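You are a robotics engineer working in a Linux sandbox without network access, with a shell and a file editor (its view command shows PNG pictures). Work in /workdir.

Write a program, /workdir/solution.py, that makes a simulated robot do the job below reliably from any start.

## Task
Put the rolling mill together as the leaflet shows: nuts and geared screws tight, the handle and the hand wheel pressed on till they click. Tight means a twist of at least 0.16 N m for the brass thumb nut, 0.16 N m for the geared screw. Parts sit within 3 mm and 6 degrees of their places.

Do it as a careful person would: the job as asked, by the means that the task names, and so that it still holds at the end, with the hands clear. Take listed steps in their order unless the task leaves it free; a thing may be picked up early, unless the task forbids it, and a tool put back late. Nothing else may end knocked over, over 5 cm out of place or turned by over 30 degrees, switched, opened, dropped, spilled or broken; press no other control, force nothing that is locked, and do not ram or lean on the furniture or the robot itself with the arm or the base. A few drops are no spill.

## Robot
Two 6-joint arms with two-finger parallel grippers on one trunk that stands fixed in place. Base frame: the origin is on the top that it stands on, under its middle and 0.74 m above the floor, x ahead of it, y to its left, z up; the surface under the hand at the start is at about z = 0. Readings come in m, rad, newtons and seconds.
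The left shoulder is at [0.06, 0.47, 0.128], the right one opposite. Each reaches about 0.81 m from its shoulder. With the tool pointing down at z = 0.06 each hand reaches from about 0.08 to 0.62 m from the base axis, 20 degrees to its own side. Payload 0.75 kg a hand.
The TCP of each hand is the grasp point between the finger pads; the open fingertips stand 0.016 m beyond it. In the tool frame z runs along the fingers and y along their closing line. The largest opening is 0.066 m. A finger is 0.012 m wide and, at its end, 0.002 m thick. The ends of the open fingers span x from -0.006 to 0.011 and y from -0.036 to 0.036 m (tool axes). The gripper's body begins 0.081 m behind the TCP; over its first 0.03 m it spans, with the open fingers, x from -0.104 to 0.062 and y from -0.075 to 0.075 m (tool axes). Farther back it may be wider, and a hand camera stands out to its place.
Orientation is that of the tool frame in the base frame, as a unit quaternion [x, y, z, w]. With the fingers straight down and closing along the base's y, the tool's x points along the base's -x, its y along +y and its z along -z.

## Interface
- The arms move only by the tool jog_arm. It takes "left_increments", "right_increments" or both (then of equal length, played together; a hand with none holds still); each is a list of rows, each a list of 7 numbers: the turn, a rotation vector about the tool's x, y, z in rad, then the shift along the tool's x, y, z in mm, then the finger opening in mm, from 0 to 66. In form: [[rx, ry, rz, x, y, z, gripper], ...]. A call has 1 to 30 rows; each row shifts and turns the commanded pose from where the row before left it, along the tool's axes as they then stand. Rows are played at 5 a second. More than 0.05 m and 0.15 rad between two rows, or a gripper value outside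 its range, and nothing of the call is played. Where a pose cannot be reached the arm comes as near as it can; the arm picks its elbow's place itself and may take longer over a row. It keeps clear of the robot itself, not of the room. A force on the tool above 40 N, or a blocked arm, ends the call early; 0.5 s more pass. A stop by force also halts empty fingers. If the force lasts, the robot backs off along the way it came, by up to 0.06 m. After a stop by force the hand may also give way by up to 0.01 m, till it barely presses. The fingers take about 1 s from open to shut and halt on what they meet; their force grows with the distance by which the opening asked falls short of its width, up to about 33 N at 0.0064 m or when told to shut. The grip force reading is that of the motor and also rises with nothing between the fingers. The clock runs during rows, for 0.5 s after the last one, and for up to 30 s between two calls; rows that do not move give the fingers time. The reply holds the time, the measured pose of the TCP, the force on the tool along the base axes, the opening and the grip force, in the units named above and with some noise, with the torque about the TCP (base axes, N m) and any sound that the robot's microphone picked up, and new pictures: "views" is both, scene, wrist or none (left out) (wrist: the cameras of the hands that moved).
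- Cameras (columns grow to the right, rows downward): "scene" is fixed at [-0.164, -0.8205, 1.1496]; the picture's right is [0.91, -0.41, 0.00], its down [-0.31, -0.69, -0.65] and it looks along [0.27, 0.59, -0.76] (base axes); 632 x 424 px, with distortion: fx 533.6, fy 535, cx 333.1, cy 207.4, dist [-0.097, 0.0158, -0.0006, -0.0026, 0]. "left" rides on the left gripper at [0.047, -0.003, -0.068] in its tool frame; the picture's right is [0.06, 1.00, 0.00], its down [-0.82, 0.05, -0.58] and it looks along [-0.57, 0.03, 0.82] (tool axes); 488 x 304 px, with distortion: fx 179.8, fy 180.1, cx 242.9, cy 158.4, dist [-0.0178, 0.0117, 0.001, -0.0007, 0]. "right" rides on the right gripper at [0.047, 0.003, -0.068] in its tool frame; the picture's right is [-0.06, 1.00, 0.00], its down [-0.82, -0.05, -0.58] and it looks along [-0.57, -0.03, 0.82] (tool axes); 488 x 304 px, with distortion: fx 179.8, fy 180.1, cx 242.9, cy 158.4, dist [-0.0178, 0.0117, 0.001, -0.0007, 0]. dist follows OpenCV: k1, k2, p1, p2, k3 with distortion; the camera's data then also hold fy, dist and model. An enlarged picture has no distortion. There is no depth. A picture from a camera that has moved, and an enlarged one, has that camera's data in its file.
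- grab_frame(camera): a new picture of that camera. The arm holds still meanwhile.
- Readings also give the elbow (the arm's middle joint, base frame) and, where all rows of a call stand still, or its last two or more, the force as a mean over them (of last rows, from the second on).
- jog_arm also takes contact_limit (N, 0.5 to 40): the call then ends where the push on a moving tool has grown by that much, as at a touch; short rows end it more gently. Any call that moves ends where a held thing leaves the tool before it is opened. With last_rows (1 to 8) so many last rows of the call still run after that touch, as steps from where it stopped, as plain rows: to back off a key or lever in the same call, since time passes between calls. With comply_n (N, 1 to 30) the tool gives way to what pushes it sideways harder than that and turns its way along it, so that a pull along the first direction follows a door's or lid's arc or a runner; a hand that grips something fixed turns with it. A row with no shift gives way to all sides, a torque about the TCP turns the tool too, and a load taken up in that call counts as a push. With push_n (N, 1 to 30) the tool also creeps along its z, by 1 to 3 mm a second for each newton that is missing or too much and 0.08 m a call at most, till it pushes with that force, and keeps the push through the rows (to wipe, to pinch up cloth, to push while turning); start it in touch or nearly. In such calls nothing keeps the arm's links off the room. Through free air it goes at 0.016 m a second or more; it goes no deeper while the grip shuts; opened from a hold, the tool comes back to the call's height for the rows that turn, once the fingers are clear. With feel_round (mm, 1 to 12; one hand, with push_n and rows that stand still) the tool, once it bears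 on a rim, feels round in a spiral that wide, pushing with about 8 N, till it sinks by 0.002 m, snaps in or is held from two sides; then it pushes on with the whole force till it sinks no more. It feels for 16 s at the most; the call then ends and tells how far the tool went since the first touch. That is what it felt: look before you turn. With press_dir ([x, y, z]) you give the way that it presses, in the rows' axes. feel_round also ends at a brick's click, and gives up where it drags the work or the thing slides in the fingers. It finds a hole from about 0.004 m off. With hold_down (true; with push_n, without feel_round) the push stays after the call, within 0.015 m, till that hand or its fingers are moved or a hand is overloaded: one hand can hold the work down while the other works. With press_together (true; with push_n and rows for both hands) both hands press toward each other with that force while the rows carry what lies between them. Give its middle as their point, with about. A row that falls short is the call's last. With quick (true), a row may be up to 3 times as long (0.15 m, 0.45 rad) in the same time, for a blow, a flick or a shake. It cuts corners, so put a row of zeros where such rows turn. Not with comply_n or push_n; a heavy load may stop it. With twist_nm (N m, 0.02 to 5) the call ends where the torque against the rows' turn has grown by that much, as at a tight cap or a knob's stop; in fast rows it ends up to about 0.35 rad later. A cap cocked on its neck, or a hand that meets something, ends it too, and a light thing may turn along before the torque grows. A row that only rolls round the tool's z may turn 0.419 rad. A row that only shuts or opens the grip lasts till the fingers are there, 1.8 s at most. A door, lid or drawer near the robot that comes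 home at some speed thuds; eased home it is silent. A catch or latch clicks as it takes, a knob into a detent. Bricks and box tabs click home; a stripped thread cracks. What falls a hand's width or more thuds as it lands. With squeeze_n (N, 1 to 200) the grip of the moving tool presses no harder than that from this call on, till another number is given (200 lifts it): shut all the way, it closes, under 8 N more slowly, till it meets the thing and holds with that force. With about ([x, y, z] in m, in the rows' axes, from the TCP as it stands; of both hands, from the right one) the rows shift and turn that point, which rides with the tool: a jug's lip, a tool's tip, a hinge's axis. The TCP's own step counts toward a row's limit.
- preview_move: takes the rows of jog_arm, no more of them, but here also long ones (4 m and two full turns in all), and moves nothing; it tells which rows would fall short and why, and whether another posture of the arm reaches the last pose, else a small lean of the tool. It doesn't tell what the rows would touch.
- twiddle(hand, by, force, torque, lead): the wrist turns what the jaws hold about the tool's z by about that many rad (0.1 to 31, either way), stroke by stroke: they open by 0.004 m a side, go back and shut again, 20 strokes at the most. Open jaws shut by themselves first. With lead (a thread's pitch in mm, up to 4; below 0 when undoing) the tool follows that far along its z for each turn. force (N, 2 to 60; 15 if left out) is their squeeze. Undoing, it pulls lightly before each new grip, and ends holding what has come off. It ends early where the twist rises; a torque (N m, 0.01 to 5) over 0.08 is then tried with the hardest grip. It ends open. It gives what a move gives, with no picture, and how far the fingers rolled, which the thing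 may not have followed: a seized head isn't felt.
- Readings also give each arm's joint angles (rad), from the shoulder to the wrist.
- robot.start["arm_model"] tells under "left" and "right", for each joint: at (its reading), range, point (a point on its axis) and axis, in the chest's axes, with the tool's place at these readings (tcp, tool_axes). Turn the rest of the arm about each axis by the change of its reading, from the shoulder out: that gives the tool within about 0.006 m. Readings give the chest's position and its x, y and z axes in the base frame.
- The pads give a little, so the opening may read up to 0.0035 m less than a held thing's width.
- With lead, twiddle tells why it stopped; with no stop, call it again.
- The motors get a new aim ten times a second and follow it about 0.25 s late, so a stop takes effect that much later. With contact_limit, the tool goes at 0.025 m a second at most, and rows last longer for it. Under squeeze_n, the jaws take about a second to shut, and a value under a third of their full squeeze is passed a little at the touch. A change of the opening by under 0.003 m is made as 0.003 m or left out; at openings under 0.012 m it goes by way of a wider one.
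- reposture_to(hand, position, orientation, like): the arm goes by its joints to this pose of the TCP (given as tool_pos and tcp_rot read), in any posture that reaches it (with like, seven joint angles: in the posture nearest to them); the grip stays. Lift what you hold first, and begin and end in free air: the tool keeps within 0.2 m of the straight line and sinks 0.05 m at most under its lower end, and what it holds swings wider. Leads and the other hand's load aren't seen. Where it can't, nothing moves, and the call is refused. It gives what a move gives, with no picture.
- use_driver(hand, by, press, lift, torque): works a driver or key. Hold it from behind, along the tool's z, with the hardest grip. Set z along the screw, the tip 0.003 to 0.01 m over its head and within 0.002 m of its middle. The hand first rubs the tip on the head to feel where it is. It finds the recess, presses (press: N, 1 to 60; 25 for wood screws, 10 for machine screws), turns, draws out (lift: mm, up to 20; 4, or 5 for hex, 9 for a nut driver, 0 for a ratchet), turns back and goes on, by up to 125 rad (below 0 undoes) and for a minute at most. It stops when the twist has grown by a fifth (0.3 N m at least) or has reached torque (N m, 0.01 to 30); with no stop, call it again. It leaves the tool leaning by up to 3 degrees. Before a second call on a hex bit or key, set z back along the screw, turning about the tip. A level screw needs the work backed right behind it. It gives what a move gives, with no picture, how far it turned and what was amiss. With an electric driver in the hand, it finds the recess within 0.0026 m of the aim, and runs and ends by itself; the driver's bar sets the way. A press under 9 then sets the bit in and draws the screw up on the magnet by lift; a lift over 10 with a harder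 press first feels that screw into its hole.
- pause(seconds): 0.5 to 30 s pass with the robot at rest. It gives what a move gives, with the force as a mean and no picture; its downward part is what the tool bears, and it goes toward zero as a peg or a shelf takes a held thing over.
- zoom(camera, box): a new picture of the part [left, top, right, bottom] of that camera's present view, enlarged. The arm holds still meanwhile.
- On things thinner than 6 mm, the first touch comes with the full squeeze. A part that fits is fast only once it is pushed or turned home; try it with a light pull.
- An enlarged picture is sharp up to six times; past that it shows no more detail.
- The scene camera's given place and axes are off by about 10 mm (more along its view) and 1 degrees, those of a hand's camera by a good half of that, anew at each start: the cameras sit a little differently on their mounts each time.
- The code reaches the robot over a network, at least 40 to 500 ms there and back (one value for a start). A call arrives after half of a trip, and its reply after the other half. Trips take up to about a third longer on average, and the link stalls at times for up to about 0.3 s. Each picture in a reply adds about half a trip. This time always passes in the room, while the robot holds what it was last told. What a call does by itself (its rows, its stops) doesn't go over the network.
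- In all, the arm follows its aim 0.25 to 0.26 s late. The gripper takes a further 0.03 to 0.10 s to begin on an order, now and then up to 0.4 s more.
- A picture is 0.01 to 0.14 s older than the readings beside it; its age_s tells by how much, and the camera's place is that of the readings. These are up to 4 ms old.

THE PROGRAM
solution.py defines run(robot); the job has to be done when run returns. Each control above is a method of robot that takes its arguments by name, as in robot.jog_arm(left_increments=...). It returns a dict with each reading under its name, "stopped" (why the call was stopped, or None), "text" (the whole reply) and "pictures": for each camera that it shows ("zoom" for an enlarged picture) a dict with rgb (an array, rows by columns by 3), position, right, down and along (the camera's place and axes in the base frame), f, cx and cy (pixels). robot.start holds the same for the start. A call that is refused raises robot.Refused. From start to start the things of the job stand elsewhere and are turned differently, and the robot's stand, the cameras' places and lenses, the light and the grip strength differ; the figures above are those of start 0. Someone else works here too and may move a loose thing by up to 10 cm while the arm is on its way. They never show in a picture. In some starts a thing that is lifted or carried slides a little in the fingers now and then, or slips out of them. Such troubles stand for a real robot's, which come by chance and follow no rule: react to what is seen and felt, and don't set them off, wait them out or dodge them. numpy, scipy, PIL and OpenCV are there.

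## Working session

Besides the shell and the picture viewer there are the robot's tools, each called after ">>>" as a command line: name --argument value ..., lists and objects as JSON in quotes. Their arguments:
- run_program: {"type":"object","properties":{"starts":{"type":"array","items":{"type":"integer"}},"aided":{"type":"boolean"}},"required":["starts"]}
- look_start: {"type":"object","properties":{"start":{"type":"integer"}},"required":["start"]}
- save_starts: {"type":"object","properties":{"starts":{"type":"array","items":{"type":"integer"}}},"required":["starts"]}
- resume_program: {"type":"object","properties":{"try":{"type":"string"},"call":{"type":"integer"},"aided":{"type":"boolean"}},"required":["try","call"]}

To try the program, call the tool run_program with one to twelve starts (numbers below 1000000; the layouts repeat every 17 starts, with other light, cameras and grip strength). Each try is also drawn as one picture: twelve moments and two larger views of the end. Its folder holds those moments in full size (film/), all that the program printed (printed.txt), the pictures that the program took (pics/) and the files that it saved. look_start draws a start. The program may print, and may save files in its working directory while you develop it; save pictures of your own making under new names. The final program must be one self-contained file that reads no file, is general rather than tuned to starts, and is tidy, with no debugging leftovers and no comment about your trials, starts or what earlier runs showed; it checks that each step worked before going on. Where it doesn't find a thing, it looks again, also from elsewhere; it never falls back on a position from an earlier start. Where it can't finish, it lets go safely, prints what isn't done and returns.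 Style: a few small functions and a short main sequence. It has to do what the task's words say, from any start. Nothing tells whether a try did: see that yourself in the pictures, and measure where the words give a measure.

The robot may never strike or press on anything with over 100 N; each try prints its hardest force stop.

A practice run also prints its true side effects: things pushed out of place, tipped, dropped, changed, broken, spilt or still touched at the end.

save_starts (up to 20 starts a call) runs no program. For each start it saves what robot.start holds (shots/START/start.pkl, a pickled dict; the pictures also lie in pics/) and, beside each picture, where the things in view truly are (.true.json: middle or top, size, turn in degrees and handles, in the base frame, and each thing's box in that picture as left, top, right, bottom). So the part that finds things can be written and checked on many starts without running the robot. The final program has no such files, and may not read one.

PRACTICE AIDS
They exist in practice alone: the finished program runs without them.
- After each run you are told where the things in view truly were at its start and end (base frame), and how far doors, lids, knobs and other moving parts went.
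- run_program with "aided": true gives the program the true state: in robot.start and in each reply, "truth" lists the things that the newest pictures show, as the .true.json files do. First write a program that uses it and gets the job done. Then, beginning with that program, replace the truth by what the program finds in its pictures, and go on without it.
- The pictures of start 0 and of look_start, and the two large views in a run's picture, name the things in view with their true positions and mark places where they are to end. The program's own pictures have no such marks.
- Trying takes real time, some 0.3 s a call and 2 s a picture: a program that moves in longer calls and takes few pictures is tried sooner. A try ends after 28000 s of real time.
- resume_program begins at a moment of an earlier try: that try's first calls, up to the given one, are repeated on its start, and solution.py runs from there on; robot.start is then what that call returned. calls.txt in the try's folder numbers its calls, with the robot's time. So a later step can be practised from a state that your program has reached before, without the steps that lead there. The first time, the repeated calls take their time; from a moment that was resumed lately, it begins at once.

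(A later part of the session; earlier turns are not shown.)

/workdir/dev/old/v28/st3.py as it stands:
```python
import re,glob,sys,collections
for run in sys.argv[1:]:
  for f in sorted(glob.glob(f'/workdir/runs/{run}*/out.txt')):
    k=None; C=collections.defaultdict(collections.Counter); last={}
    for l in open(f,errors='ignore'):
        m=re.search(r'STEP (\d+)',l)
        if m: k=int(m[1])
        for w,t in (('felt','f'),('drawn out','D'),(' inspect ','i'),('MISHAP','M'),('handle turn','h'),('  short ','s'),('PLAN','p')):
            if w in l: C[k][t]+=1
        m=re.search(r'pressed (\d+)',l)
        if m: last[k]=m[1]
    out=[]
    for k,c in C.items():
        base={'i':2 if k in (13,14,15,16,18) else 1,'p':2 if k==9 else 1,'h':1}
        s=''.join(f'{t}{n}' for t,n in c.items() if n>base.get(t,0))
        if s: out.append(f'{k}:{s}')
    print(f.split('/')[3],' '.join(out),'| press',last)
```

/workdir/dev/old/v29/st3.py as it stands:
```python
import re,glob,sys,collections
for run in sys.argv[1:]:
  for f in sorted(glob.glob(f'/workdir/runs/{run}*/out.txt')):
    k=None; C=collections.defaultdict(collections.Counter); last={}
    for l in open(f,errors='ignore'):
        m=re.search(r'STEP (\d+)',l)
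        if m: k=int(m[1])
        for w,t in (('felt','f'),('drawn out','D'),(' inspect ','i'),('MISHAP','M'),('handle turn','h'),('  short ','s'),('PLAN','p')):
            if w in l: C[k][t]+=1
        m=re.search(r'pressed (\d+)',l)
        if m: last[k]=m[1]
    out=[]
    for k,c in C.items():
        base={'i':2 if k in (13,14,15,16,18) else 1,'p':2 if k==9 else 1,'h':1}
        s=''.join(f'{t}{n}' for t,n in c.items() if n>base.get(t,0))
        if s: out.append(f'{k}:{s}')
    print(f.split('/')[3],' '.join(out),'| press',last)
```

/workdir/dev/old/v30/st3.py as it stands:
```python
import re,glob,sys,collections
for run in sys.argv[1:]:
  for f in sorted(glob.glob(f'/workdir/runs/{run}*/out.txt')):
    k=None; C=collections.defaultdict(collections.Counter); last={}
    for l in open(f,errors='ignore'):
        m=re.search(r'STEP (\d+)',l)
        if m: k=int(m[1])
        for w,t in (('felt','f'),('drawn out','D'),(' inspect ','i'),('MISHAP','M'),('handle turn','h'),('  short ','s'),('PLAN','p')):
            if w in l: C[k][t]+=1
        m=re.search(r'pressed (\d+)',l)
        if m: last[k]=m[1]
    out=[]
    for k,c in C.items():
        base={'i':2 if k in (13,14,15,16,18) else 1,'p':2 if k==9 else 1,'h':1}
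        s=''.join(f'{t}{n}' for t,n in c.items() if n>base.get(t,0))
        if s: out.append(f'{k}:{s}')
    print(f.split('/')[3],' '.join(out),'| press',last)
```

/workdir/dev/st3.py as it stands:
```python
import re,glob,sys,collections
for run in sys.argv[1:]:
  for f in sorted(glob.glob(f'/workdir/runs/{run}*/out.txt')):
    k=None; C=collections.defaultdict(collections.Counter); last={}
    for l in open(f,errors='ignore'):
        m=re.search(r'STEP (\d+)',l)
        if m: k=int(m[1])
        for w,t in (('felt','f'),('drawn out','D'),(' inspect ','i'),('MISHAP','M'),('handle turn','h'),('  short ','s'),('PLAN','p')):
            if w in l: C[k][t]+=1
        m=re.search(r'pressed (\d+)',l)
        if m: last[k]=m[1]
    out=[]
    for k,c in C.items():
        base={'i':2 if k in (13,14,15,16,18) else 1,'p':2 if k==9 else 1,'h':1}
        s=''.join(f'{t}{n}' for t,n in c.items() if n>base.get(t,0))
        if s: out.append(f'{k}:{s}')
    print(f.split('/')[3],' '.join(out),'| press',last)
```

>>> run_program --starts '[102,104,105,106,107,108,109,111,112,113,115,116]'

```text
start 102: the program ran to its end; ended at 1646 s after 915 calls; force stops 0; side effects: none; picture: runs/031_start102/film.png
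truly, at the start (base frame, m): mill frame middle [0.279, 0.048, 0.073], turned -95.0 degrees; short bronze bearing middle [0.15, 0.169, 0.011], turned 75.0 degrees; tall bronze bearing middle [0.424, -0.039, 0.018], turned -80.0 degrees; black pressure block middle [0.142, 0.228, 0.009], turned -108.0 degrees; short bronze bearing middle [0.188, 0.521, 0.011], turned 25.0 degrees; tall bronze bearing middle [0.406, 0.106, 0.018], turned 41.0 degrees; black pressure block middle [0.522, 0.302, 0.009], turned 99.0 degrees; plain roller middle [0.383, 0.304, 0.032], turned -180.0 degrees; grooved roller middle [0.445, 0.317, 0.032], turned -180.0 degrees; gear guard middle [0.276, 0.413, 0.058], turned -90.0 degrees; feed table middle [0.374, -0.431, 0.033], turned -95.0 degrees; red bridge middle [0.432, -0.157, 0.03], turned -90.0 degrees; mill washer middle [0.281, -0.197, 0.018], turned -90.0 degrees; mill washer middle [0.239, -0.197, 0.018], turned -90.0 degrees; brass gear middle [0.142, -0.237, 0.015], turned 160.0 degrees; brass thumb nut middle [0.276, -0.239, 0.016], turned -83.0 degrees
truly, at the end (base frame, m): mill frame middle [0.279, 0.048, 0.073], turned -95.0 degrees; tall bronze bearing middle [0.275, 0.0, 0.074], turned -95.0 degrees; black pressure block middle [0.283, 0.097, 0.1], turned -94.0 degrees; short bronze bearing middle [0.276, 0.001, 0.045], turned 85.0 degrees; tall bronze bearing middle [0.283, 0.097, 0.074], turned 85.0 degrees; black pressure block middle [0.275, 0.001, 0.1], turned 85.0 degrees; plain roller middle [0.279, 0.043, 0.057], turned 175.0 degrees; grooved roller middle [0.28, 0.055, 0.09], turned 175.0 degrees; gear guard middle [0.286, 0.123, 0.063], turned -95.0 degrees; feed table middle [0.237, 0.051, 0.047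], turned 85.0 degrees; red bridge middle [0.279, 0.048, 0.139], turned -95.0 degrees; brass gear middle [0.279, 0.048, 0.165], turned 147.0 degrees; geared screw middle [0.275, 0.0, 0.136], turned 59.0 degrees; brass thumb nut middle [0.257, 0.098, 0.137], turned 24.0 degrees; geared screw middle [0.283, 0.096, 0.136], turned 128.0 degrees; black tee handle middle [0.279, 0.048, 0.183], turned 84.0 degrees
The rolling mill is put together.

start 104: the program ran to its end; ended at 1626 s after 913 calls; force stops 0; side effects: none; picture: runs/031_start104/film.png
truly, at the start (base frame, m): mill frame middle [0.291, 0.032, 0.073], turned -89.0 degrees; short bronze bearing middle [0.151, 0.048, 0.011], turned -105.0 degrees; tall bronze bearing middle [0.16, 0.169, 0.018], turned -37.0 degrees; black pressure block middle [0.376, 0.522, 0.009], turned -8.0 degrees; short bronze bearing middle [0.533, 0.325, 0.011], turned -140.0 degrees; tall bronze bearing middle [0.403, -0.009, 0.018], turned 78.0 degrees; black pressure block middle [0.419, 0.117, 0.009], turned -140.0 degrees; plain roller middle [0.386, 0.318, 0.032], turned -178.0 degrees; grooved roller middle [0.448, 0.333, 0.032], turned -178.0 degrees; gear guard middle [0.277, 0.424, 0.058], turned -88.0 degrees; feed table middle [0.555, -0.349, 0.033], turned 37.0 degrees; red bridge middle [0.42, -0.165, 0.03], turned -88.0 degrees; mill washer middle [0.27, -0.21, 0.018], turned -88.0 degrees; mill washer middle [0.228, -0.211, 0.018], turned -88.0 degrees; brass gear middle [0.191, -0.406, 0.015], turned -95.0 degrees; brass thumb nut middle [0.444, 0.051, 0.007], turned -102.0 degrees
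truly, at the end (base frame, m): mill frame middle [0.291, 0.032, 0.073], turned -89.0 degrees; tall bronze bearing middle [0.292, -0.017, 0.074], turned 91.0 degrees; black pressure block middle [0.292, -0.017, 0.1], turned -88.0 degrees; short bronze bearing middle [0.292, -0.016, 0.045], turned -89.0 degrees; tall bronze bearing middle [0.29, 0.08, 0.074], turned 91.0 degrees; black pressure block middle [0.29, 0.08, 0.1], turned -89.0 degrees; plain roller middle [0.291, 0.027, 0.057], turned -179.0 degrees; grooved roller middle [0.291, 0.039, 0.09], turned -179.0 degrees; gear guard middle [0.289, 0.107, 0.063], turned -89.0 degrees; feed table middle [0.249, 0.031, 0.047], turned -89.0 degrees; red bridge middle [0.29, 0.031, 0.139], turned -89.0 degrees; mill washer middle [0.264, 0.079, 0.129], turned -48.0 degrees; brass gear middle [0.29, 0.032, 0.165], turned -59.0 degrees; brass thumb nut middle [0.264, 0.079, 0.137], turned -140.0 degrees; geared screw middle [0.29, 0.079, 0.136], turned -101.0 degrees; geared screw middle [0.291, -0.017, 0.136], turned 151.0 degrees
The rolling mill is put together.

start 105: the program ran to its end; ended at 1687 s after 900 calls; force stops 0; side effects: none; picture: runs/031_start105/film.png
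truly, at the start (base frame, m): mill frame middle [0.304, 0.04, 0.073], turned -90.0 degrees; short bronze bearing middle [0.143, 0.056, 0.011], turned -2.0 degrees; tall bronze bearing middle [0.603, 0.382, 0.018], turned -173.0 degrees; black pressure block middle [0.199, 0.338, 0.015], turned -84.0 degrees; short bronze bearing middle [0.168, -0.026, 0.011], turned -30.0 degrees; tall bronze bearing middle [0.39, 0.464, 0.015], turned -85.0 degrees; black pressure block middle [0.47, 0.032, 0.009], turned 51.0 degrees; plain roller middle [0.377, 0.285, 0.032], turned 180.0 degrees; grooved roller middle [0.439, 0.297, 0.032], turned 180.0 degrees; gear guard middle [0.271, 0.395, 0.058], turned -90.0 degrees; feed table middle [0.421, -0.289, 0.042], turned 83.0 degrees; red bridge middle [0.429, -0.175, 0.03], turned -90.0 degrees; mill washer middle [0.278, -0.215, 0.018], turned -90.0 degrees; mill washer middle [0.236, -0.215, 0.018], turned -90.0 degrees; brass gear middle [0.243, -0.141, 0.024], turned -46.0 degrees; brass thumb nut middle [0.133, -0.36, 0.007], turned -71.0 degrees
truly, at the end (base frame, m): mill frame middle [0.304, 0.04, 0.073], turned -90.0 degrees; short bronze bearing middle [0.304, 0.089, 0.045], turned -90.0 degrees; tall bronze bearing middle [0.304, -0.008, 0.074], turned -90.0 degrees; black pressure block middle [0.304, -0.008, 0.1], turned 89.0 degrees; tall bronze bearing middle [0.304, 0.089, 0.074], turned 90.0 degrees; black pressure block middle [0.304, 0.089, 0.1], turned 90.0 degrees; plain roller middle [0.304, 0.035, 0.057], turned 179.0 degrees; grooved roller middle [0.304, 0.048, 0.09], turned 180.0 degrees; gear guard middle [0.304, 0.115, 0.063], turned -90.0 degrees; feed table middle [0.262, 0.04, 0.047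], turned -90.0 degrees; red bridge middle [0.304, 0.04, 0.139], turned -90.0 degrees; mill washer middle [0.278, 0.089, 0.129], turned -46.0 degrees; mill washer middle [0.33, -0.008, 0.129], turned -59.0 degrees; brass gear middle [0.304, 0.041, 0.165], turned -48.0 degrees; geared screw middle [0.304, -0.008, 0.136], turned 51.0 degrees; brass thumb nut middle [0.278, 0.088, 0.137], turned 47.0 degrees
The rolling mill is put together.

start 106: the program ran to its end; ended at 1772 s after 958 calls; force stops 0; side effects: none; picture: runs/031_start106/film.png
truly, at the start (base frame, m): mill frame middle [0.318, -0.011, 0.073], turned -87.0 degrees; short bronze bearing middle [0.189, 0.006, 0.011], turned 175.0 degrees; tall bronze bearing middle [0.523, 0.285, 0.018], turned -22.0 degrees; black pressure block middle [0.461, 0.074, 0.009], turned -126.0 degrees; short bronze bearing middle [0.438, -0.02, 0.011], turned -103.0 degrees; tall bronze bearing middle [0.106, 0.028, 0.018], turned 87.0 degrees; black pressure block middle [0.202, 0.48, 0.009], turned 161.0 degrees; plain roller middle [0.383, 0.254, 0.032], turned -180.0 degrees; grooved roller middle [0.445, 0.267, 0.032], turned -180.0 degrees; gear guard middle [0.276, 0.363, 0.058], turned -90.0 degrees; feed table middle [0.578, -0.306, 0.033], turned 28.0 degrees; red bridge middle [0.429, -0.225, 0.03], turned -90.0 degrees; mill washer middle [0.278, -0.265, 0.018], turned -90.0 degrees; mill washer middle [0.236, -0.265, 0.018], turned -90.0 degrees; brass gear middle [0.12, -0.233, 0.015], turned 7.0 degrees; brass thumb nut middle [0.426, -0.099, 0.007], turned 145.0 degrees
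truly, at the end (base frame, m): mill frame middle [0.318, -0.011, 0.073], turned -86.0 degrees; tall bronze bearing middle [0.321, -0.059, 0.074], turned 93.0 degrees; black pressure block middle [0.316, 0.038, 0.1], turned -86.0 degrees; short bronze bearing middle [0.321, -0.059, 0.045], turned -86.0 degrees; tall bronze bearing middle [0.316, 0.038, 0.074], turned 94.0 degrees; black pressure block middle [0.321, -0.059, 0.1], turned 93.0 degrees; plain roller middle [0.319, -0.016, 0.057], turned -177.0 degrees; grooved roller middle [0.319, -0.004, 0.09], turned -177.0 degrees; gear guard middle [0.314, 0.063, 0.063], turned -87.0 degrees; feed table middle [0.277, -0.014, 0.047], turned -87.0 degrees; red bridge middle [0.318, -0.011, 0.139], turned -86.0 degrees; mill washer middle [0.289, 0.035, 0.129], turned -56.0 degrees; mill washer middle [0.347, -0.057, 0.129], turned -56.0 degrees; brass gear middle [0.317, -0.011, 0.165], turned -18.0 degrees; brass thumb nut middle [0.289, 0.036, 0.137], turned -176.0 degrees; geared screw middle [0.321, -0.059, 0.136], turned 161.0 degrees
The rolling mill is put together.

start 107: the program ran to its end; ended at 1813 s after 971 calls; force stops 0; side effects: none; picture: runs/031_start107/film.png
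truly, at the start (base frame, m): mill frame middle [0.302, 0.031, 0.073], turned -94.0 degrees; short bronze bearing middle [0.431, 0.111, 0.011], turned 52.0 degrees; tall bronze bearing middle [0.294, 0.348, 0.027], turned 1.0 degrees; black pressure block middle [0.095, 0.248, 0.009], turned 1.0 degrees; short bronze bearing middle [0.215, 0.513, 0.011], turned 12.0 degrees; tall bronze bearing middle [0.347, 0.167, 0.023], turned 9.0 degrees; black pressure block middle [0.172, 0.131, 0.009], turned -99.0 degrees; plain roller middle [0.383, 0.304, 0.032], turned -180.0 degrees; grooved roller middle [0.445, 0.317, 0.032], turned -180.0 degrees; gear guard middle [0.276, 0.413, 0.058], turned -90.0 degrees; feed table middle [0.228, -0.381, 0.023], turned -105.0 degrees; red bridge middle [0.429, -0.175, 0.03], turned -90.0 degrees; mill washer middle [0.278, -0.215, 0.018], turned -90.0 degrees; mill washer middle [0.236, -0.215, 0.018], turned -90.0 degrees; brass gear middle [0.256, -0.41, 0.015], turned -58.0 degrees; brass thumb nut middle [0.149, 0.035, 0.007], turned -129.0 degrees
truly, at the end (base frame, m): mill frame middle [0.302, 0.031, 0.073], turned -94.0 degrees; short bronze bearing middle [0.305, 0.08, 0.045], turned -94.0 degrees; tall bronze bearing middle [0.298, -0.017, 0.074], turned -94.0 degrees; black pressure block middle [0.298, -0.017, 0.1], turned 86.0 degrees; short bronze bearing middle [0.298, -0.017, 0.045], turned -94.0 degrees; tall bronze bearing middle [0.305, 0.08, 0.074], turned 86.0 degrees; plain roller middle [0.301, 0.026, 0.057], turned -4.0 degrees; grooved roller middle [0.302, 0.039, 0.09], turned 176.0 degrees; gear guard middle [0.307, 0.106, 0.063], turned -94.0 degrees; feed table middle [0.26, 0.034, 0.047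], turned -94.0 degrees; red bridge middle [0.302, 0.031, 0.139], turned -94.0 degrees; brass gear middle [0.302, 0.03, 0.165], turned 12.0 degrees; brass thumb nut middle [0.279, 0.081, 0.137], turned -130.0 degrees; geared screw middle [0.298, -0.017, 0.136], turned 93.0 degrees; geared screw middle [0.305, 0.078, 0.136], turned 124.0 degrees; black tee handle middle [0.302, 0.03, 0.183], turned 86.0 degrees
The rolling mill is put together.

start 108: the program ran to its end; ended at 1664 s after 941 calls; force stops 0; side effects: none; picture: runs/031_start108/film.png
truly, at the start (base frame, m): mill frame middle [0.295, 0.039, 0.073], turned -64.0 degrees; short bronze bearing middle [0.324, 0.526, 0.011], turned 91.0 degrees; tall bronze bearing middle [0.399, 0.462, 0.023], turned -39.0 degrees; black pressure block middle [0.034, 0.139, 0.009], turned 157.0 degrees; short bronze bearing middle [0.192, 0.488, 0.011], turned -158.0 degrees; tall bronze bearing middle [0.296, 0.272, 0.027], turned 120.0 degrees; black pressure block middle [0.537, 0.33, 0.009], turned 87.0 degrees; plain roller middle [0.383, 0.304, 0.032], turned -180.0 degrees; grooved roller middle [0.445, 0.317, 0.032], turned -180.0 degrees; gear guard middle [0.276, 0.413, 0.058], turned -90.0 degrees; feed table middle [0.335, -0.421, 0.033], turned -170.0 degrees; red bridge middle [0.429, -0.175, 0.03], turned -90.0 degrees; mill washer middle [0.278, -0.215, 0.018], turned -90.0 degrees; mill washer middle [0.236, -0.215, 0.018], turned -90.0 degrees; brass gear middle [0.141, -0.334, 0.015], turned 125.0 degrees; brass thumb nut middle [0.444, 0.104, 0.007], turned 68.0 degrees
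truly, at the end (base frame, m): mill frame middle [0.295, 0.039, 0.073], turned -64.0 degrees; short bronze bearing middle [0.317, -0.005, 0.045], turned 116.0 degrees; tall bronze bearing middle [0.317, -0.005, 0.074], turned -64.0 degrees; short bronze bearing middle [0.274, 0.082, 0.045], turned 116.0 degrees; tall bronze bearing middle [0.275, 0.083, 0.074], turned -64.0 degrees; black pressure block middle [0.316, -0.004, 0.1], turned 116.0 degrees; plain roller middle [0.298, 0.034, 0.057], turned -154.0 degrees; grooved roller middle [0.292, 0.046, 0.09], turned -154.0 degrees; gear guard middle [0.262, 0.106, 0.063], turned -64.0 degrees; feed table middle [0.258, 0.021, 0.047], turned -64.0 degrees; red bridge middle [0.295, 0.039, 0.139], turned -64.0 degrees; mill washer middle [0.339, 0.007, 0.129], turned -62.0 degrees; mill washer middle [0.251, 0.07, 0.129], turned -43.0 degrees; brass gear middle [0.295, 0.039, 0.165], turned -9.0 degrees; brass thumb nut middle [0.251, 0.07, 0.137], turned -54.0 degrees; geared screw middle [0.316, -0.004, 0.136], turned 129.0 degrees
The rolling mill is put together.

start 109: the program ran to its end; ended at 1927 s after 947 calls; force stops 0; side effects: none; picture: runs/031_start109/film.png
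truly, at the start (base frame, m): mill frame middle [0.304, 0.04, 0.073], turned -90.0 degrees; short bronze bearing middle [0.52, 0.322, 0.011], turned 150.0 degrees; tall bronze bearing middle [0.168, -0.023, 0.018], turned 37.0 degrees; black pressure block middle [0.221, 0.317, 0.018], turned -5.0 degrees; short bronze bearing middle [0.109, 0.132, 0.011], turned -130.0 degrees; tall bronze bearing middle [0.452, 0.103, 0.018], turned 3.0 degrees; black pressure block middle [0.283, 0.532, 0.009], turned -10.0 degrees; plain roller middle [0.381, 0.29, 0.032], turned 180.0 degrees; grooved roller middle [0.443, 0.302, 0.032], turned 180.0 degrees; gear guard middle [0.275, 0.4, 0.058], turned -90.0 degrees; feed table middle [0.412, -0.44, 0.033], turned -172.0 degrees; red bridge middle [0.429, -0.175, 0.03], turned -90.0 degrees; mill washer middle [0.278, -0.215, 0.018], turned -90.0 degrees; mill washer middle [0.236, -0.215, 0.018], turned -90.0 degrees; brass gear middle [0.253, -0.403, 0.015], turned 86.0 degrees; brass thumb nut middle [0.092, -0.225, 0.007], turned -140.0 degrees
truly, at the end (base frame, m): mill frame middle [0.304, 0.04, 0.073], turned -90.0 degrees; tall bronze bearing middle [0.303, -0.008, 0.074], turned -90.0 degrees; black pressure block middle [0.304, 0.089, 0.1], turned 90.0 degrees; tall bronze bearing middle [0.304, 0.089, 0.074], turned 90.0 degrees; black pressure block middle [0.304, -0.008, 0.1], turned -90.0 degrees; plain roller middle [0.304, 0.035, 0.057], turned 179.0 degrees; grooved roller middle [0.304, 0.048, 0.09], turned 180.0 degrees; gear guard middle [0.305, 0.114, 0.063], turned -90.0 degrees; feed table middle [0.262, 0.04, 0.047], turned 90.0 degrees; red bridge middle [0.304, 0.04, 0.139], turned -89.0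 degrees; mill washer middle [0.278, 0.088, 0.129], turned -49.0 degrees; brass gear middle [0.304, 0.04, 0.165], turned 124.0 degrees; geared screw middle [0.305, -0.008, 0.136], turned -169.0 degrees; brass thumb nut middle [0.278, 0.088, 0.137], turned -16.0 degrees; geared screw middle [0.303, 0.088, 0.136], turned 125.0 degrees; black tee handle middle [0.304, 0.04, 0.183], turned 91.0 degrees
The rolling mill is put together.

start 111: the program ran to its end; ended at 1633 s after 924 calls; force stops 0; side effects: none; picture: runs/031_start111/film.png
truly, at the start (base frame, m): mill frame middle [0.311, 0.046, 0.073], turned -90.0 degrees; tall bronze bearing middle [0.425, 0.429, 0.027], turned 73.0 degrees; black pressure block middle [0.412, 0.075, 0.009], turned 130.0 degrees; tall bronze bearing middle [0.422, 0.0, 0.018], turned 84.0 degrees; black pressure block middle [0.277, 0.529, 0.009], turned -3.0 degrees; plain roller middle [0.383, 0.304, 0.032], turned -180.0 degrees; grooved roller middle [0.445, 0.317, 0.032], turned -180.0 degrees; gear guard middle [0.276, 0.413, 0.058], turned -90.0 degrees; feed table middle [0.575, -0.252, 0.033], turned -31.0 degrees; red bridge middle [0.429, -0.175, 0.03], turned -90.0 degrees; mill washer middle [0.278, -0.215, 0.018], turned -90.0 degrees; mill washer middle [0.236, -0.215, 0.018], turned -90.0 degrees; brass gear middle [0.521, -0.325, 0.015], turned 177.0 degrees; brass thumb nut middle [0.412, -0.054, 0.007], turned -43.0 degrees; geared screw middle [0.301, -0.161, 0.035], turned 7.0 degrees; brass thumb nut middle [0.467, -0.048, 0.007], turned 103.0 degrees
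truly, at the end (base frame, m): mill frame middle [0.311, 0.046, 0.073], turned -90.0 degrees; tall bronze bearing middle [0.311, -0.002, 0.074], turned 90.0 degrees; black pressure block middle [0.312, 0.095, 0.1], turned 90.0 degrees; short bronze bearing middle [0.311, 0.095, 0.045], turned 90.0 degrees; tall bronze bearing middle [0.311, 0.095, 0.074], turned 90.0 degrees; black pressure block middle [0.311, -0.002, 0.1], turned -91.0 degrees; plain roller middle [0.311, 0.041, 0.057], turned 179.0 degrees; grooved roller middle [0.311, 0.054, 0.09], turned 180.0 degrees; gear guard middle [0.312, 0.121, 0.063], turned -90.0 degrees; feed table middle [0.269, 0.047, 0.047], turned -90.0 degrees; red bridge middle [0.312, 0.047, 0.139], turned -90.0 degrees; mill washer middle [0.285, 0.094, 0.129], turned -49.0 degrees; brass gear middle [0.312, 0.047, 0.165], turned -152.0 degrees; brass thumb nut middle [0.285, 0.095, 0.137], turned -55.0 degrees; geared screw middle [0.312, 0.095, 0.136], turned 34.0 degrees; brass thumb nut middle [0.337, -0.002, 0.137], turned 97.0 degrees
The rolling mill is put together.

start 112: the program ran to its end; ended at 1596 s after 894 calls; force stops 0; side effects: none; picture: runs/031_start112/film.png
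truly, at the start (base frame, m): mill frame middle [0.327, 0.057, 0.073], turned -89.0 degrees; short bronze bearing middle [0.433, 0.178, 0.02], turned 152.0 degrees; tall bronze bearing middle [0.141, 0.198, 0.018], turned -101.0 degrees; black pressure block middle [0.213, 0.208, 0.018], turned -65.0 degrees; short bronze bearing middle [0.189, 0.499, 0.011], turned -159.0 degrees; tall bronze bearing middle [0.313, 0.263, 0.027], turned 153.0 degrees; black pressure block middle [0.341, 0.518, 0.009], turned 123.0 degrees; plain roller middle [0.383, 0.303, 0.032], turned 180.0 degrees; grooved roller middle [0.445, 0.316, 0.032], turned -180.0 degrees; gear guard middle [0.276, 0.413, 0.058], turned -90.0 degrees; feed table middle [0.517, -0.399, 0.033], turned 129.0 degrees; red bridge middle [0.429, -0.175, 0.03], turned -90.0 degrees; mill washer middle [0.278, -0.215, 0.018], turned -90.0 degrees; mill washer middle [0.236, -0.215, 0.018], turned -90.0 degrees; brass gear middle [0.342, -0.453, 0.015], turned -109.0 degrees; brass thumb nut middle [0.415, -0.043, 0.007], turned 127.0 degrees
truly, at the end (base frame, m): mill frame middle [0.327, 0.057, 0.073], turned -89.0 degrees; short bronze bearing middle [0.326, 0.106, 0.045], turned 91.0 degrees; tall bronze bearing middle [0.329, 0.009, 0.074], turned -89.0 degrees; short bronze bearing middle [0.329, 0.009, 0.045], turned -89.0 degrees; tall bronze bearing middle [0.326, 0.106, 0.074], turned -89.0 degrees; black pressure block middle [0.329, 0.009, 0.1], turned 91.0 degrees; plain roller middle [0.328, 0.052, 0.057], turned -179.0 degrees; grooved roller middle [0.327, 0.063, 0.09], turned -179.0 degrees; gear guard middle [0.325, 0.132, 0.063], turned -89.0 degrees; feed table middle [0.285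, 0.056, 0.047], turned 91.0 degrees; red bridge middle [0.328, 0.057, 0.139], turned -89.0 degrees; brass gear middle [0.328, 0.057, 0.165], turned 163.0 degrees; brass thumb nut middle [0.355, 0.01, 0.137], turned 104.0 degrees; geared screw middle [0.329, 0.009, 0.136], turned 38.0 degrees; brass thumb nut middle [0.3, 0.105, 0.137], turned 1.0 degrees; geared screw middle [0.327, 0.105, 0.136], turned 118.0 degrees
The rolling mill is put together.

start 113: the program ran to its end; ended at 1880 s after 1008 calls; force stops 0; side effects: none; picture: runs/031_start113/film.png
truly, at the start (base frame, m): mill frame middle [0.293, 0.056, 0.073], turned -91.0 degrees; short bronze bearing middle [0.301, 0.272, 0.02], turned 96.0 degrees; tall bronze bearing middle [0.184, 0.398, 0.023], turned 67.0 degrees; black pressure block middle [0.248, 0.347, 0.018], turned -178.0 degrees; short bronze bearing middle [0.191, 0.205, 0.016], turned -146.0 degrees; tall bronze bearing middle [0.588, 0.294, 0.018], turned 100.0 degrees; black pressure block middle [0.397, 0.479, 0.014], turned 37.0 degrees; plain roller middle [0.378, 0.316, 0.032], turned -178.0 degrees; grooved roller middle [0.439, 0.331, 0.032], turned -178.0 degrees; gear guard middle [0.268, 0.423, 0.058], turned -88.0 degrees; feed table middle [0.457, -0.245, 0.042], turned 18.0 degrees; red bridge middle [0.435, 0.043, 0.021], turned -120.0 degrees; mill washer middle [0.278, -0.215, 0.018], turned -90.0 degrees; mill washer middle [0.236, -0.215, 0.018], turned -90.0 degrees; brass gear middle [0.369, -0.296, 0.024], turned -73.0 degrees; brass thumb nut middle [0.172, 0.017, 0.007], turned 130.0 degrees
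truly, at the end (base frame, m): mill frame middle [0.294, 0.056, 0.073], turned -91.0 degrees; short bronze bearing middle [0.293, 0.008, 0.045], turned 89.0 degrees; black pressure block middle [0.294, 0.104, 0.1], turned -91.0 degrees; tall bronze bearing middle [0.293, 0.008, 0.074], turned 89.0 degrees; black pressure block middle [0.293, 0.008, 0.1], turned 89.0 degrees; plain roller middle [0.294, 0.051, 0.057], turned -1.0 degrees; grooved roller middle [0.294, 0.062, 0.09], turned 179.0 degrees; gear guard middle [0.295, 0.13, 0.063], turned -91.0 degrees; feed table middle [0.252, 0.057, 0.047], turned 89.0 degrees; red bridge middle [0.293, 0.056, 0.139], turned -91.0 degrees; brass gear middle [0.293, 0.056, 0.165], turned -36.0 degrees; brass thumb nut middle [0.269, 0.105, 0.137], turned 106.0 degrees; geared screw middle [0.294, 0.104, 0.136], turned 2.0 degrees; brass thumb nut middle [0.318, 0.008, 0.137], turned -58.0 degrees; geared screw middle [0.293, 0.008, 0.136], turned 126.0 degrees; black tee handle middle [0.293, 0.056, 0.183], turned 91.0 degrees
The rolling mill is put together.

start 115: the program ran to its end; ended at 2612 s after 1334 calls; force stops 0; side effects: none; picture: runs/031_start115/film.png
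truly, at the start (base frame, m): mill frame middle [0.307, 0.036, 0.073], turned -96.0 degrees; short bronze bearing middle [0.461, -0.035, 0.011], turned 162.0 degrees; tall bronze bearing middle [0.303, 0.241, 0.027], turned -21.0 degrees; black pressure block middle [0.454, 0.059, 0.009], turned 124.0 degrees; short bronze bearing middle [0.368, 0.543, 0.011], turned 111.0 degrees; tall bronze bearing middle [0.385, 0.45, 0.027], turned 16.0 degrees; black pressure block middle [0.195, 0.091, 0.009], turned 147.0 degrees; plain roller middle [0.389, 0.313, 0.032], turned 178.0 degrees; grooved roller middle [0.451, 0.324, 0.032], turned 178.0 degrees; gear guard middle [0.286, 0.426, 0.058], turned -92.0 degrees; feed table middle [0.543, -0.322, 0.033], turned 132.0 degrees; red bridge middle [0.458, -0.199, 0.03], turned 86.0 degrees; mill washer middle [0.278, -0.215, 0.018], turned -90.0 degrees; mill washer middle [0.236, -0.215, 0.018], turned -90.0 degrees; brass gear middle [0.26, -0.396, 0.015], turned 15.0 degrees; brass thumb nut middle [0.113, 0.08, 0.007], turned -104.0 degrees
truly, at the end (base frame, m): mill frame middle [0.308, 0.037, 0.073], turned -96.0 degrees; short bronze bearing middle [0.312, 0.084, 0.045], turned 84.0 degrees; tall bronze bearing middle [0.312, 0.085, 0.074], turned 85.0 degrees; black pressure block middle [0.303, -0.011, 0.1], turned 84.0 degrees; short bronze bearing middle [0.303, -0.011, 0.045], turned 84.0 degrees; tall bronze bearing middle [0.303, -0.011, 0.074], turned 84.0 degrees; black pressure block middle [0.312, 0.085, 0.1], turned -95.0 degrees; plain roller middle [0.307, 0.03, 0.057], turned 174.0 degrees; grooved roller middle [0.308, 0.045, 0.09], turned -5.0 degrees; gear guard middle [0.316, 0.111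, 0.063], turned -95.0 degrees; feed table middle [0.266, 0.041, 0.047], turned 85.0 degrees; red bridge middle [0.307, 0.037, 0.139], turned 84.0 degrees; mill washer middle [0.286, 0.087, 0.129], turned -34.0 degrees; mill washer middle [0.329, -0.013, 0.129], turned -12.0 degrees; brass gear middle [0.26, -0.396, 0.015], turned 15.0 degrees; brass thumb nut middle [0.287, 0.087, 0.137], turned -94.0 degrees
Not done: thumb nut, geared screw, geared screw, brass gear, handle, hand wheel

start 116: the program ran to its end; ended at 1839 s after 1077 calls; force stops 0; side effects: none; picture: runs/031_start116/film.png
truly, at the start (base frame, m): mill frame middle [0.304, 0.04, 0.073], turned -90.0 degrees; short bronze bearing middle [0.097, 0.267, 0.011], turned 103.0 degrees; tall bronze bearing middle [0.438, 0.424, 0.027], turned 66.0 degrees; black pressure block middle [0.472, 0.19, 0.018], turned 11.0 degrees; short bronze bearing middle [0.416, 0.054, 0.011], turned 75.0 degrees; tall bronze bearing middle [0.154, 0.192, 0.018], turned 127.0 degrees; black pressure block middle [0.191, 0.112, 0.009], turned -60.0 degrees; plain roller middle [0.399, 0.303, 0.032], turned 178.0 degrees; grooved roller middle [0.461, 0.315, 0.032], turned 178.0 degrees; gear guard middle [0.295, 0.416, 0.058], turned -92.0 degrees; feed table middle [0.567, -0.25, 0.033], turned -95.0 degrees; red bridge middle [0.429, -0.175, 0.03], turned -90.0 degrees; mill washer middle [0.278, -0.215, 0.018], turned -90.0 degrees; mill washer middle [0.236, -0.215, 0.018], turned -90.0 degrees; brass gear middle [0.141, -0.201, 0.015], turned 96.0 degrees; brass thumb nut middle [0.181, 0.006, 0.007], turned 53.0 degrees
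truly, at the end (base frame, m): mill frame middle [0.304, 0.04, 0.073], turned -90.0 degrees; short bronze bearing middle [0.304, -0.008, 0.045], turned -90.0 degrees; tall bronze bearing middle [0.304, -0.008, 0.074], turned 90.0 degrees; black pressure block middle [0.304, -0.008, 0.1], turned 90.0 degrees; short bronze bearing middle [0.304, 0.089, 0.045], turned -90.0 degrees; tall bronze bearing middle [0.304, 0.089, 0.074], turned -90.0 degrees; black pressure block middle [0.304, 0.088, 0.1], turned 90.0 degrees; plain roller middle [0.304, 0.034, 0.057], turned -180.0 degrees; grooved roller middle [0.304, 0.045, 0.09], turned -180.0 degrees; gear guard middle [0.303, 0.115, 0.063], turned -90.0 degrees; feed table middle [0.262, 0.04, 0.047], turned -90.0 degrees; red bridge middle [0.304, 0.04, 0.139], turned -90.0 degrees; mill washer middle [0.278, 0.088, 0.129], turned -50.0 degrees; mill washer middle [0.33, -0.008, 0.129], turned 172.0 degrees; brass gear middle [0.141, -0.201, 0.015], turned 96.0 degrees; brass thumb nut middle [0.278, 0.088, 0.137], turned -3.0 degrees
Not done: thumb nut, geared screw, geared screw, brass gear, handle, hand wheel
```

```bash
cd /workdir/dev; for n in 102 104 105 106 107 108 109 111 112 113 115 116; do echo "== $n"; grep -aE "MISHAP|SLIP|FAILED|no plan|none known|END|Error" ../runs/031_start$n/out.txt | cut -c1-130 | head -14; done; python st3.py 031
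```

```text
== 102
[915 1646s v222] END 0 0
== 104
[703 1250s v182] MISHAP the geared screw slipped out of the fingers [ 337. -212.   99.]
[913 1626s v224] END 0 0
== 105
[112 235s v50] MISHAP the short bearing is not where it was [169. -27.  51.]
[503 982s v166] MISHAP the open fingers catch on something
[900 1687s v229] END 0 0
== 106
[269 522s v106] MISHAP the hand does not get to the pressure block [214. 472.  39.]
[284 565s v109] MISHAP the hand does not get to the pressure block [216. 473.  30.]
[958 1772s v231] END 0 0
== 107
[857 1586s v201] MISHAP the brass gear is not there [ 241. -414.   94.]
[971 1812s v232] END 0 0
== 108
[91 187s v41] MISHAP the hand does not get to the short bearing [211. 491.  45.]
[106 224s v45] MISHAP the hand does not get to the short bearing [210. 493.  44.]
[941 1664s v232] END 0 0
== 109
[186 408s v77] MISHAP the tall bearing is not where it was [168. -22.  61.]
[947 1927s v222] END 0 0
== 111
[816 1433s v191] MISHAP the brass gear is not there [ 503. -333.   86.]
[924 1632s v221] END 0 0
== 112
[894 1596s v220] END 0 0
== 113
[205 410s v81] MISHAP the tall bearing slipped out of the fingers [112.  59.  70.]
[348 659s v135] MISHAP the gear guard has shifted in the fingers [302. 127. 141.]
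[395 764s v149] MISHAP the gear guard has shifted in the fingers [301. 136. 111.]
[968 1802s v249] MISHAP the hand wheel slipped out of the fingers [ 259. -324.   88.]
[1008 1880s v258] END 0 0
== 115
[297 588s v118] SLIP [325.21 332.22 140.63]
[297 588s v118] MISHAP the feed table slipped out of the fingers [ 564. -309.  230.]
[526 1092s v174] SLIP [  15.16 -190.6    71.03]
[526 1092s v174] MISHAP the thumb nut slipped out of the fingers [138. -14. 222.]
[1330 2599s v231] FAILED 14
[1334 2612s v231] END 0 0
== 116
[86 179s v40] MISHAP the short bearing is not there [402.  54.  88.]
[504 893s v164] MISHAP the thumb nut slipped out of the fingers [388. -46.  63.]
[542 966s v174] MISHAP the fingers missed the head
[1073 1829s v185] FAILED 14
[1077 1839s v185] END 0 0
031_start102 1:p2 12:s1f1 15:s1f1 17:s1f1 | press {18: '24', 19: '16'}
031_start104 0:s1f1 16:p2M1 17:s1f1 18:s1f1h2 | press {18: '20', 19: '20'}
031_start105 1:p2M1 3:p2 10:s1f1 13:i3M1 14:s1f1 16:s1f1 | press {18: '20', 19: '20'}
031_start106 2:s1f1 3:s1f1 7:p4M2 13:s1f1 17:s1f1 19:s1f1 | press {18: '20', 19: '20'}
031_start107 1:p2 6:s2 8:p2 16:s1f1 17:p2M1s1f1 18:h2 | press {18: '24', 19: '20'}
031_start108 0:p4M2 12:s1f1 17:s1f1 18:h2 | press {18: '24', 19: '24'}
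031_start109 4:p2M1 13:s1f1 14:s1f1 17:s1f1 | press {18: '20', 19: '20'}
031_start111 15:s1f1 17:p2M1s1f1 18:s1f1 | press {18: '20', 19: '20'}
031_start112 1:p2 10:s1f1 | press {18: '24', 19: '20'}
031_start113 2:s1f1 4:p3M1 9:p5M2 17:s1f1 18:s1f1 19:p2M1 | press {18: '24', 19: '16'}
031_start115 0:p2 8:p2M1 11:s1f1 14:p2M1s1f1i5 | press {}
031_start116 0:p2M1 14:p2M2i5 | press {}
```

```bash
cd /workdir/dev; for n in 115 116; do echo "=========== $n"; grep -a "STEP 14" -A400 ../runs/031_start$n/out.txt | grep -avE "guesses|relax |> jog_arm $" | cut -c1-170 | head -60; done
```

```text
=========== 115
[516 1066s v171] STEP 14
[516 1066s v171] PLAN thumb nut [129. -14.   8.] right 0.5 w 21.6 tilt 8 8 drop 7.5 direct 
[519 1078s v172]   identify thumb nut ('thumb nut', 0.85, array([ 1.35, -0.17,  0.29]), 3)
[522 1083s v173]   at part 0.77 [ 0.6  0.4  1.3 -0.1  0.2  0.1] [-0.4  0.3  1.2]
[523 1084s v173]   gripped 21.0 of 21.6 force 33.4
[525 1088s v174]   in hand 0.73 21.0 [-0.1 -0.6  0.4 -0.2  0.  -0. ]
[526 1092s v174]    > jog_arm heard: thud stopped in row 10 (right hand): the held thing left the tool; the commanded pose is now the measured one
[526 1092s v174] SLIP [  15.16 -190.6    71.03]
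[526 1092s v174] MISHAP the thumb nut slipped out of the fingers [138. -14. 222.]
[534 1118s v177]   identify thumb nut ('thumb nut', 0.22, array([ 5.49, -0.39,  2.4 ]), 42)
[534 1118s v177] odd thumb nut [([205.0, -224.0, 23.0], 0.22, 48), ([209.0, -103.0, 19.0], 0.38, 93), ([110.0, -176.0, 14.0], 0.36, 126), ([212.0, -102.0, 19.0], 0.36, 41
[534 1118s v177] search 0 []
[539 1133s v179] odd thumb nut [([106.0, -192.0, 11.0], 0.54, 69), ([205.0, -224.0, 23.0], 0.56, 48), ([214.0, -98.0, 18.0], 0.49, 69), ([273.0, 118.0, 22.0], 0.35, 85), 
[539 1133s v179] search 1 []
[604 1278s v210]   identify thumb nut ('thumb nut', 0.71, array([ 1.51, -2.66, -0.04]), 3)
[604 1278s v210] survey 1 [('geared screw', [348.0, -220.0, 38.0], np.float64(0.79), 1), ('hand wheel', [262.0, -320.0, 38.0], np.float64(0.78), 89), ('brass gear', [265.
[604 1278s v210] PLAN thumb nut [ 107. -208.    6.] right 1.2 w 21.6 tilt 13 15 drop 7.5 direct 
[608 1286s v211]   at part 0.8 [-1.2  0.  -0.4  0.3  0.1 -0.4] [-0.3  0.2  1.7]
[609 1287s v211]   gripped 21.8 of 21.6 force 33.2
[611 1290s v212]   in hand 0.84 21.8 [-0.  -0.9  0.6 -2.   0.1  0. ]
[616 1301s v214]   look True mill 0.73 [-0.2 -0.5  2.2 -0.  -0.   0.1] load 0.85 [ 0.   0.2  0.3  0.4 -0.1 -0. ] [ 1.01  0.68 25.36]
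[617 1304s v214]   near [ 1.27  1.67 18.8 ] 0.52
[618 1305s v214]   near [-0.06  1.07 18.89] 0.35
[619 1307s v214]   sink [-0.93 -0.41 14.37] to 9 [4.4 4.2 6.4]
[620 1307s v215]   short 0.81 [-0.  -0.   0.3 -0.3  0.1 -0. ] [-0.86 -0.41 14.66]
[621 1317s v215]    > jog_arm the right tool went since the first touch: [0.001, -0.0018, -0.0169] stopped in row 2 (right hand): it sank and bears again, or is held from
[621 1317s v215]   felt [ 0.13  0.59 -1.87] [3.2 2.8 2.3]
[621 1317s v215]   relaxed [ 0.13  0.59 -1.87] [3.2 2.8 2.3]
[629 1334s v219]   inspect 0.49 [ 0.47 -0.95 -7.99] [ 6.2  6.8 -0. ]
[633 1348s v220]   over right 0.5 [ 4.6 -2.1  0.7 -0.8  1.4  0. ]
[639 1360s v220]   stroke [-0.4  1.1  4.2] 5.2 False w 21.6 twist 0.05 [-1.96  0.39 -1.88]
[647 1375s v220]   stroke [-0.5 -0.2 -1.3] 10.4 False w 21.4 twist 0.05 [-1.95  0.38  1.23]
[656 1391s v220]   stroke [ 0.6 -0.6  0.7] 15.6 False w 21.2 twist 0.02 [-1.55  0.29 -3.41]
[665 1406s v220]   stroke [1.  0.6 0.2] 20.8 False w 21.4 twist -0.01 [-1.45  0.32 -0.87]
[670 1418s v220]   stroke [ 0.6  0.3 -2. ] 26.0 False w 21.2 twist 0.02 [-1.42  0.37 -2.03]
[677 1431s v220]   stroke [-0.4  0.4 -3.4] 31.2 False w 21.4 twist -0.02 [-2.33 -0.48  3.44]
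[683 1446s v220]   stroke [-0.6 -0.   1.1] 36.3 False w 21.2 twist 0.04 [-1.32 -0.06  1.05]
[689 1466s v220]   stroke [ 0.   0.1 -2.8] 41.5 True w 21.2 twist -0.01 [-1.83 -0.55  0.11]
[707 1487s v220]   pulled 0.02 [-0.02, -0.03, 0.05, 0.01, 0.0, 0.0, 0.03, 0.08, 0.06, 0.02] 21.0
[707 1487s v220]   stroke [ 0.6 -0.2  1.7] 42.0 False w 21.0 twist 0.02 [ 0.86 -0.6  -1.95]
[713 1505s v220]   stroke [0.4 0.3 2.3] 47.2 True w 21.4 twist -0.01 [-1.59  0.5  -2.64]
[730 1524s v220]   pulled 0.01 [0.02, 0.01, 0.02, -0.03, 0.03, 0.01, 0.01, -0.01, 0.01, 0.08] 21.0
[730 1524s v220]   stroke [-0.3  0.3  1. ] 47.6 False w 21.0 twist 0.08 [-0.42 -0.77  2.63]
[736 1544s v220]   stroke [ 0.  -0.4 -1.6] 52.8 True w 21.2 twist 0.01 [-1.29  0.08  2.88]
[750 1560s v220]   pulled 0.01 [0.03, -0.01, 0.02, 0.03, 0.03, 0.0, -0.01, 0.02, -0.01, -0.02] 20.9
[750 1560s v220]   stroke [0.  0.3 0.3] 53.3 False w 20.9 twist -0.02 [ 0.22 -0.94 -0.12]
[756 1577s v220]   stroke [-0.3  0.5 -0.1] 58.4 True w 21.4 twist -0.03 [-1.37  0.22  2.32]
[770 1592s v220]   pulled 0.01 [0.0, 0.0, 0.01, 0.03, 0.01, 0.02, -0.01, 0.02, -0.01, 0.01] 20.9
[770 1592s v220]   stroke [ 0.  -0.3 -0.4] 58.9 False w 20.9 twist 0.01 [ 0.45 -0.96  1.31]
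[780 1615s v220]   stroke [-0.   0.2  1.9] 64.1 True w 21.4 twist 0.02 [-1.83  0.39 -0.05]
[794 1630s v220]   pulled 0.01 [0.02, 0.02, 0.02, 0.01, -0.02, 0.04, 0.02, 0.01, 0.01, 0.01] 20.9
[794 1630s v220]   stroke [-0.4 -0.8  0.3] 64.5 False w 20.9 twist 0.01 [ 0.77 -0.59 -2.16]
[800 1647s v220]   stroke [0.1 0.5 2. ] 69.7 True w 21.4 twist 0.0 [-1.36  0.48  0.05]
[806 1657s v222]   inspect 0.57 [-0.08  0.75 -3.7 ] [1.1 2.  0. ]
[809 1663s v223]   over right 0.69 [ 1.1  0.2  0.4  1.6 -1.1  0. ]
[816 1676s v223]   stroke [-0.5  0.7  2.2] 5.2 False w 21.8 twist 0.04 [-0.14 -0.65 -1.62]
[821 1686s v223]   stroke [-0.4  1.2  0.1] 10.4 False w 22.2 twist -0.02 [-1.24 -0.53 -1.91]
[826 1697s v223]   stroke [-1.1  0.6  0.8] 15.6 False w 22.1 twist 0.02 [-1.23 -0.72 -1.89]
[833 1710s v223]   stroke [ 0.2 -0.6 -5.4] 20.8 False w 21.4 twist -0.01 [-0.15 -0.26  3.88]
[838 1721s v223]   stroke [ 0.6 -0.5 -2.5] 25.9 False w 21.4 twist 0.03 [-1.26  0.75  3.67]
=========== 116
[493 870s v162] STEP 14
[493 870s v162] PLAN thumb nut [389. -46.   7.] right 0.6 w 21.6 tilt 7 8 drop 7.5 direct 
[496 882s v163]   identify thumb nut ('thumb nut', 0.85, array([0.03, 1.2 , 0.54]), 3)
[502 889s v164]   at part 0.78 [ 0.4 -0.1  0.5  0.1  0.3  0. ] [-0.2  0.1 -2.3]
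[503 890s v164]   gripped 21.3 of 21.6 force 33.0
[504 893s v164]    > jog_arm stopped in row 6 (right hand): the held thing left the tool; the commanded pose is now the measured one
[504 893s v164] MISHAP the thumb nut slipped out of the fingers [388. -46.  63.]
[513 916s v167]   identify thumb nut ('thumb nut', 0.68, array([-0.92, -1.52, -0.15]), 2)
[513 916s v167] search 0 [('thumb nut', [428.0, -47.0, 7.0], 0.68, 2)]
[513 916s v167] PLAN thumb nut [428. -47.   7.] right 1.3 w 21.6 tilt 14 15 drop 7.5 direct 
[517 926s v168]   at part 0.89 [ 0.7  0.5  0.6  0.1  0.1 -0.1] [0.7 0.7 1.5]
[518 927s v168]   gripped 21.7 of 21.6 force 33.2
[520 930s v169]   in hand 0.93 21.7 [-0.1 -0.8  0.6 -2.6  0.1 -0. ]
[524 936s v171]   look True mill 0.77 [ 0.1 -0.6  0.8 -0.1 -0.4 -0. ] load 0.85 [-0.  -0.2 -0.  -0.1  0.1 -0. ] [ 0.7  -0.27 26.93]
[525 938s v171]   near [ 0.05  0.59 17.66] 0.06
[526 940s v171]   sink [-0.47  0.31 10.76] to 9 [4.8 6.7 2. ]
[527 941s v171]   sink [-0.21  0.54  5.83] to 6.0 [5.8 7.8 0.7]
[533 952s v173]   inspect 0.42 [ 0.05  0.3  -1.88] [ 0.6 -0.7  0. ]
[536 957s v174]   over right 0.74 [ 3.6 -0.5 -0.8 -0.2  0.8  0. ]
[542 966s v174] MISHAP the fingers missed the head
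[547 972s v176]   inspect 0.62 [-0.67  1.02 -2.6 ] [ 2.8 -1.5 -0. ]
[550 978s v177]   over right 0.78 [ 0.4  1.7  0.1  0.4  0.  -0. ]
[555 988s v177]   stroke [ 1.1 -0.2 -2.4] 5.2 False w 21.3 twist -0.03 [ 0.07 -0.63  3.8 ]
[563 1001s v177]   stroke [-0.2 -0.1  1.5] 10.4 False w 21.3 twist 0.01 [-0.81 -0.28 -0.69]
[568 1011s v177]   stroke [-0.3 -0.1  0.5] 15.6 False w 22.0 twist -0.03 [ 0.35 -0.75 -0.59]
[573 1022s v177]   stroke [-0.1 -0.2 -0.7] 20.8 False w 21.3 twist 0.03 [-0.47  0.37 -0.04]
[578 1031s v177]   stroke [ 0.3 -0.8 -0.5] 26.0 False w 21.3 twist -0.01 [-0.84 -0.64 -2.18]
[583 1041s v177]   stroke [-0.4 -0.3  2. ] 31.2 False w 21.3 twist 0.04 [-0.45  0.32 -2.14]
[593 1060s v177]   stroke [-0.  -0.4  2.6] 36.4 False w 21.3 twist 0.04 [ 0.16 -0.06  0.01]
[599 1078s v177]   stroke [-0.3  0.4  3.3] 41.5 True w 21.3 twist 0.0 [ 0.5  -0.16 -3.52]
[616 1096s v177]   pulled 0.01 [0.01, -0.01, 0.04, 0.03, 0.06, 0.06, 0.02, -0.01, 0.07, 0.05] 21.0
[616 1096s v177]   stroke [ 0.6 -0.7 -2.2] 42.0 False w 21.0 twist 0.05 [ 2.45 -1.15  2.87]
[626 1117s v177]   stroke [-0.2 -1.5  0.4] 47.2 True w 21.3 twist 0.01 [ 0.24 -1.78 -2.44]
[643 1135s v177]   pulled 0.01 [0.05, 0.02, 0.0, 0.05, -0.02, 0.05, -0.01, 0.0, 0.0, 0.02] 21.0
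[643 1135s v177]   stroke [ 0.9  0.5 -2.4] 47.6 False w 21.0 twist 0.02 [ 1.62 -1.01  2.45]
[649 1153s v177]   stroke [ 0.5  0.8 -1.6] 52.8 True w 21.3 twist 0.02 [ 0.26 -0.46  1.02]
[663 1168s v177]   pulled 0.03 [0.06, 0.04, 0.04, -0.01, 0.02, -0.0, -0.02, 0.02, 0.01, 0.01] 21.0
[663 1168s v177]   stroke [ 1.1  0.2 -2.2] 53.3 False w 21.0 twist 0.01 [ 1.24 -1.16  2.89]
[669 1185s v177]   stroke [ 0.4  0.9 -1.7] 58.5 True w 21.3 twist 0.01 [ 0.12 -0.68  1.69]
[683 1199s v177]   pulled 0.0 [0.01, 0.01, 0.05, 0.02, -0.01, 0.02, 0.04, -0.0, 0.02, 0.03] 21.0
[683 1199s v177]   stroke [ 0.2  0.3 -1.6] 58.9 False w 21.0 twist 0.03 [ 2.15 -0.73  1.27]
[692 1218s v177]   stroke [-0.1  0.6  0.1] 64.1 True w 22.0 twist 0.03 [ 0.03 -0.47  1.46]
[706 1233s v177]   pulled 0.01 [-0.02, 0.03, 0.03, 0.01, 0.03, 0.03, -0.0, -0.01, 0.02, 0.01] 21.0
[706 1233s v177]   stroke [-0.1  0.5 -2. ] 64.6 False w 21.0 twist 0.01 [ 0.05 -0.88  2.08]
[712 1249s v177]   stroke [-0.  -0.7 -0.5] 69.8 True w 22.0 twist -0.0 [-0.74 -0.47  0.67]
[718 1258s v179]   inspect 0.66 [ 0.37  0.34 -3.3 ] [ 2.3  0.7 -0. ]
[721 1264s v180]   over right 0.77 [ 0.9 -0.2  0.2 -3.2 -0.3 -0. ]
[727 1274s v180]   stroke [-0.1  0.4  1.8] 5.2 False w 21.3 twist 0.02 [-0.68  1.75  0.66]
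[732 1283s v180]   stroke [ 0.6 -0.6  2.4] 10.4 False w 21.3 twist -0.0 [-0.29  1.01 -1.74]
[741 1298s v180]   stroke [0.5 0.7 1.2] 15.6 False w 21.3 twist -0.03 [-0.85  1.09  0.99]
[746 1307s v180]   stroke [-0.1  1.3  1. ] 20.8 False w 21.3 twist 0.02 [-0.94  0.46 -1.59]
[751 1317s v180]   stroke [-0.3  0.6  1.5] 25.9 False w 21.3 twist -0.02 [-1.17  1.09 -2.8 ]
[758 1329s v180]   stroke [ 0.8 -0.  -0.6] 31.1 False w 21.3 twist -0.0 [-1.31  1.89  0.23]
[764 1342s v180]   stroke [1.2 0.6 0.3] 36.3 False w 21.3 twist -0.03 [-0.55  1.05 -0.71]
[774 1365s v180]   stroke [-0.6 -0.4  1.9] 41.5 True w 21.3 twist 0.03 [-0.49 -0.58 -2.29]
[792 1384s v180]   pulled 0.0 [-0.01, 0.02, 0.02, -0.02, 0.02, 0.01, 0.03, 0.01, -0.0, 0.01] 21.0
[792 1384s v180]   stroke [ 0.7 -0.1 -4.8] 42.0 False w 21.0 twist 0.01 [0.96 0.41 5.51]
[802 1404s v180]   stroke [-0.5 -0.6  2.3] 47.2 True w 21.3 twist 0.01 [-0.95 -0.84 -0.26]
[816 1418s v180]   pulled 0.03 [-0.0, 0.01, 0.05, 0.04, -0.01, 0.01, 0.01, 0.02, 0.01, -0.02] 21.0
[816 1418s v180]   stroke [-1.4 -0.4  1.7] 47.6 False w 21.0 twist -0.02 [-0.95  0.07  0.61]
```

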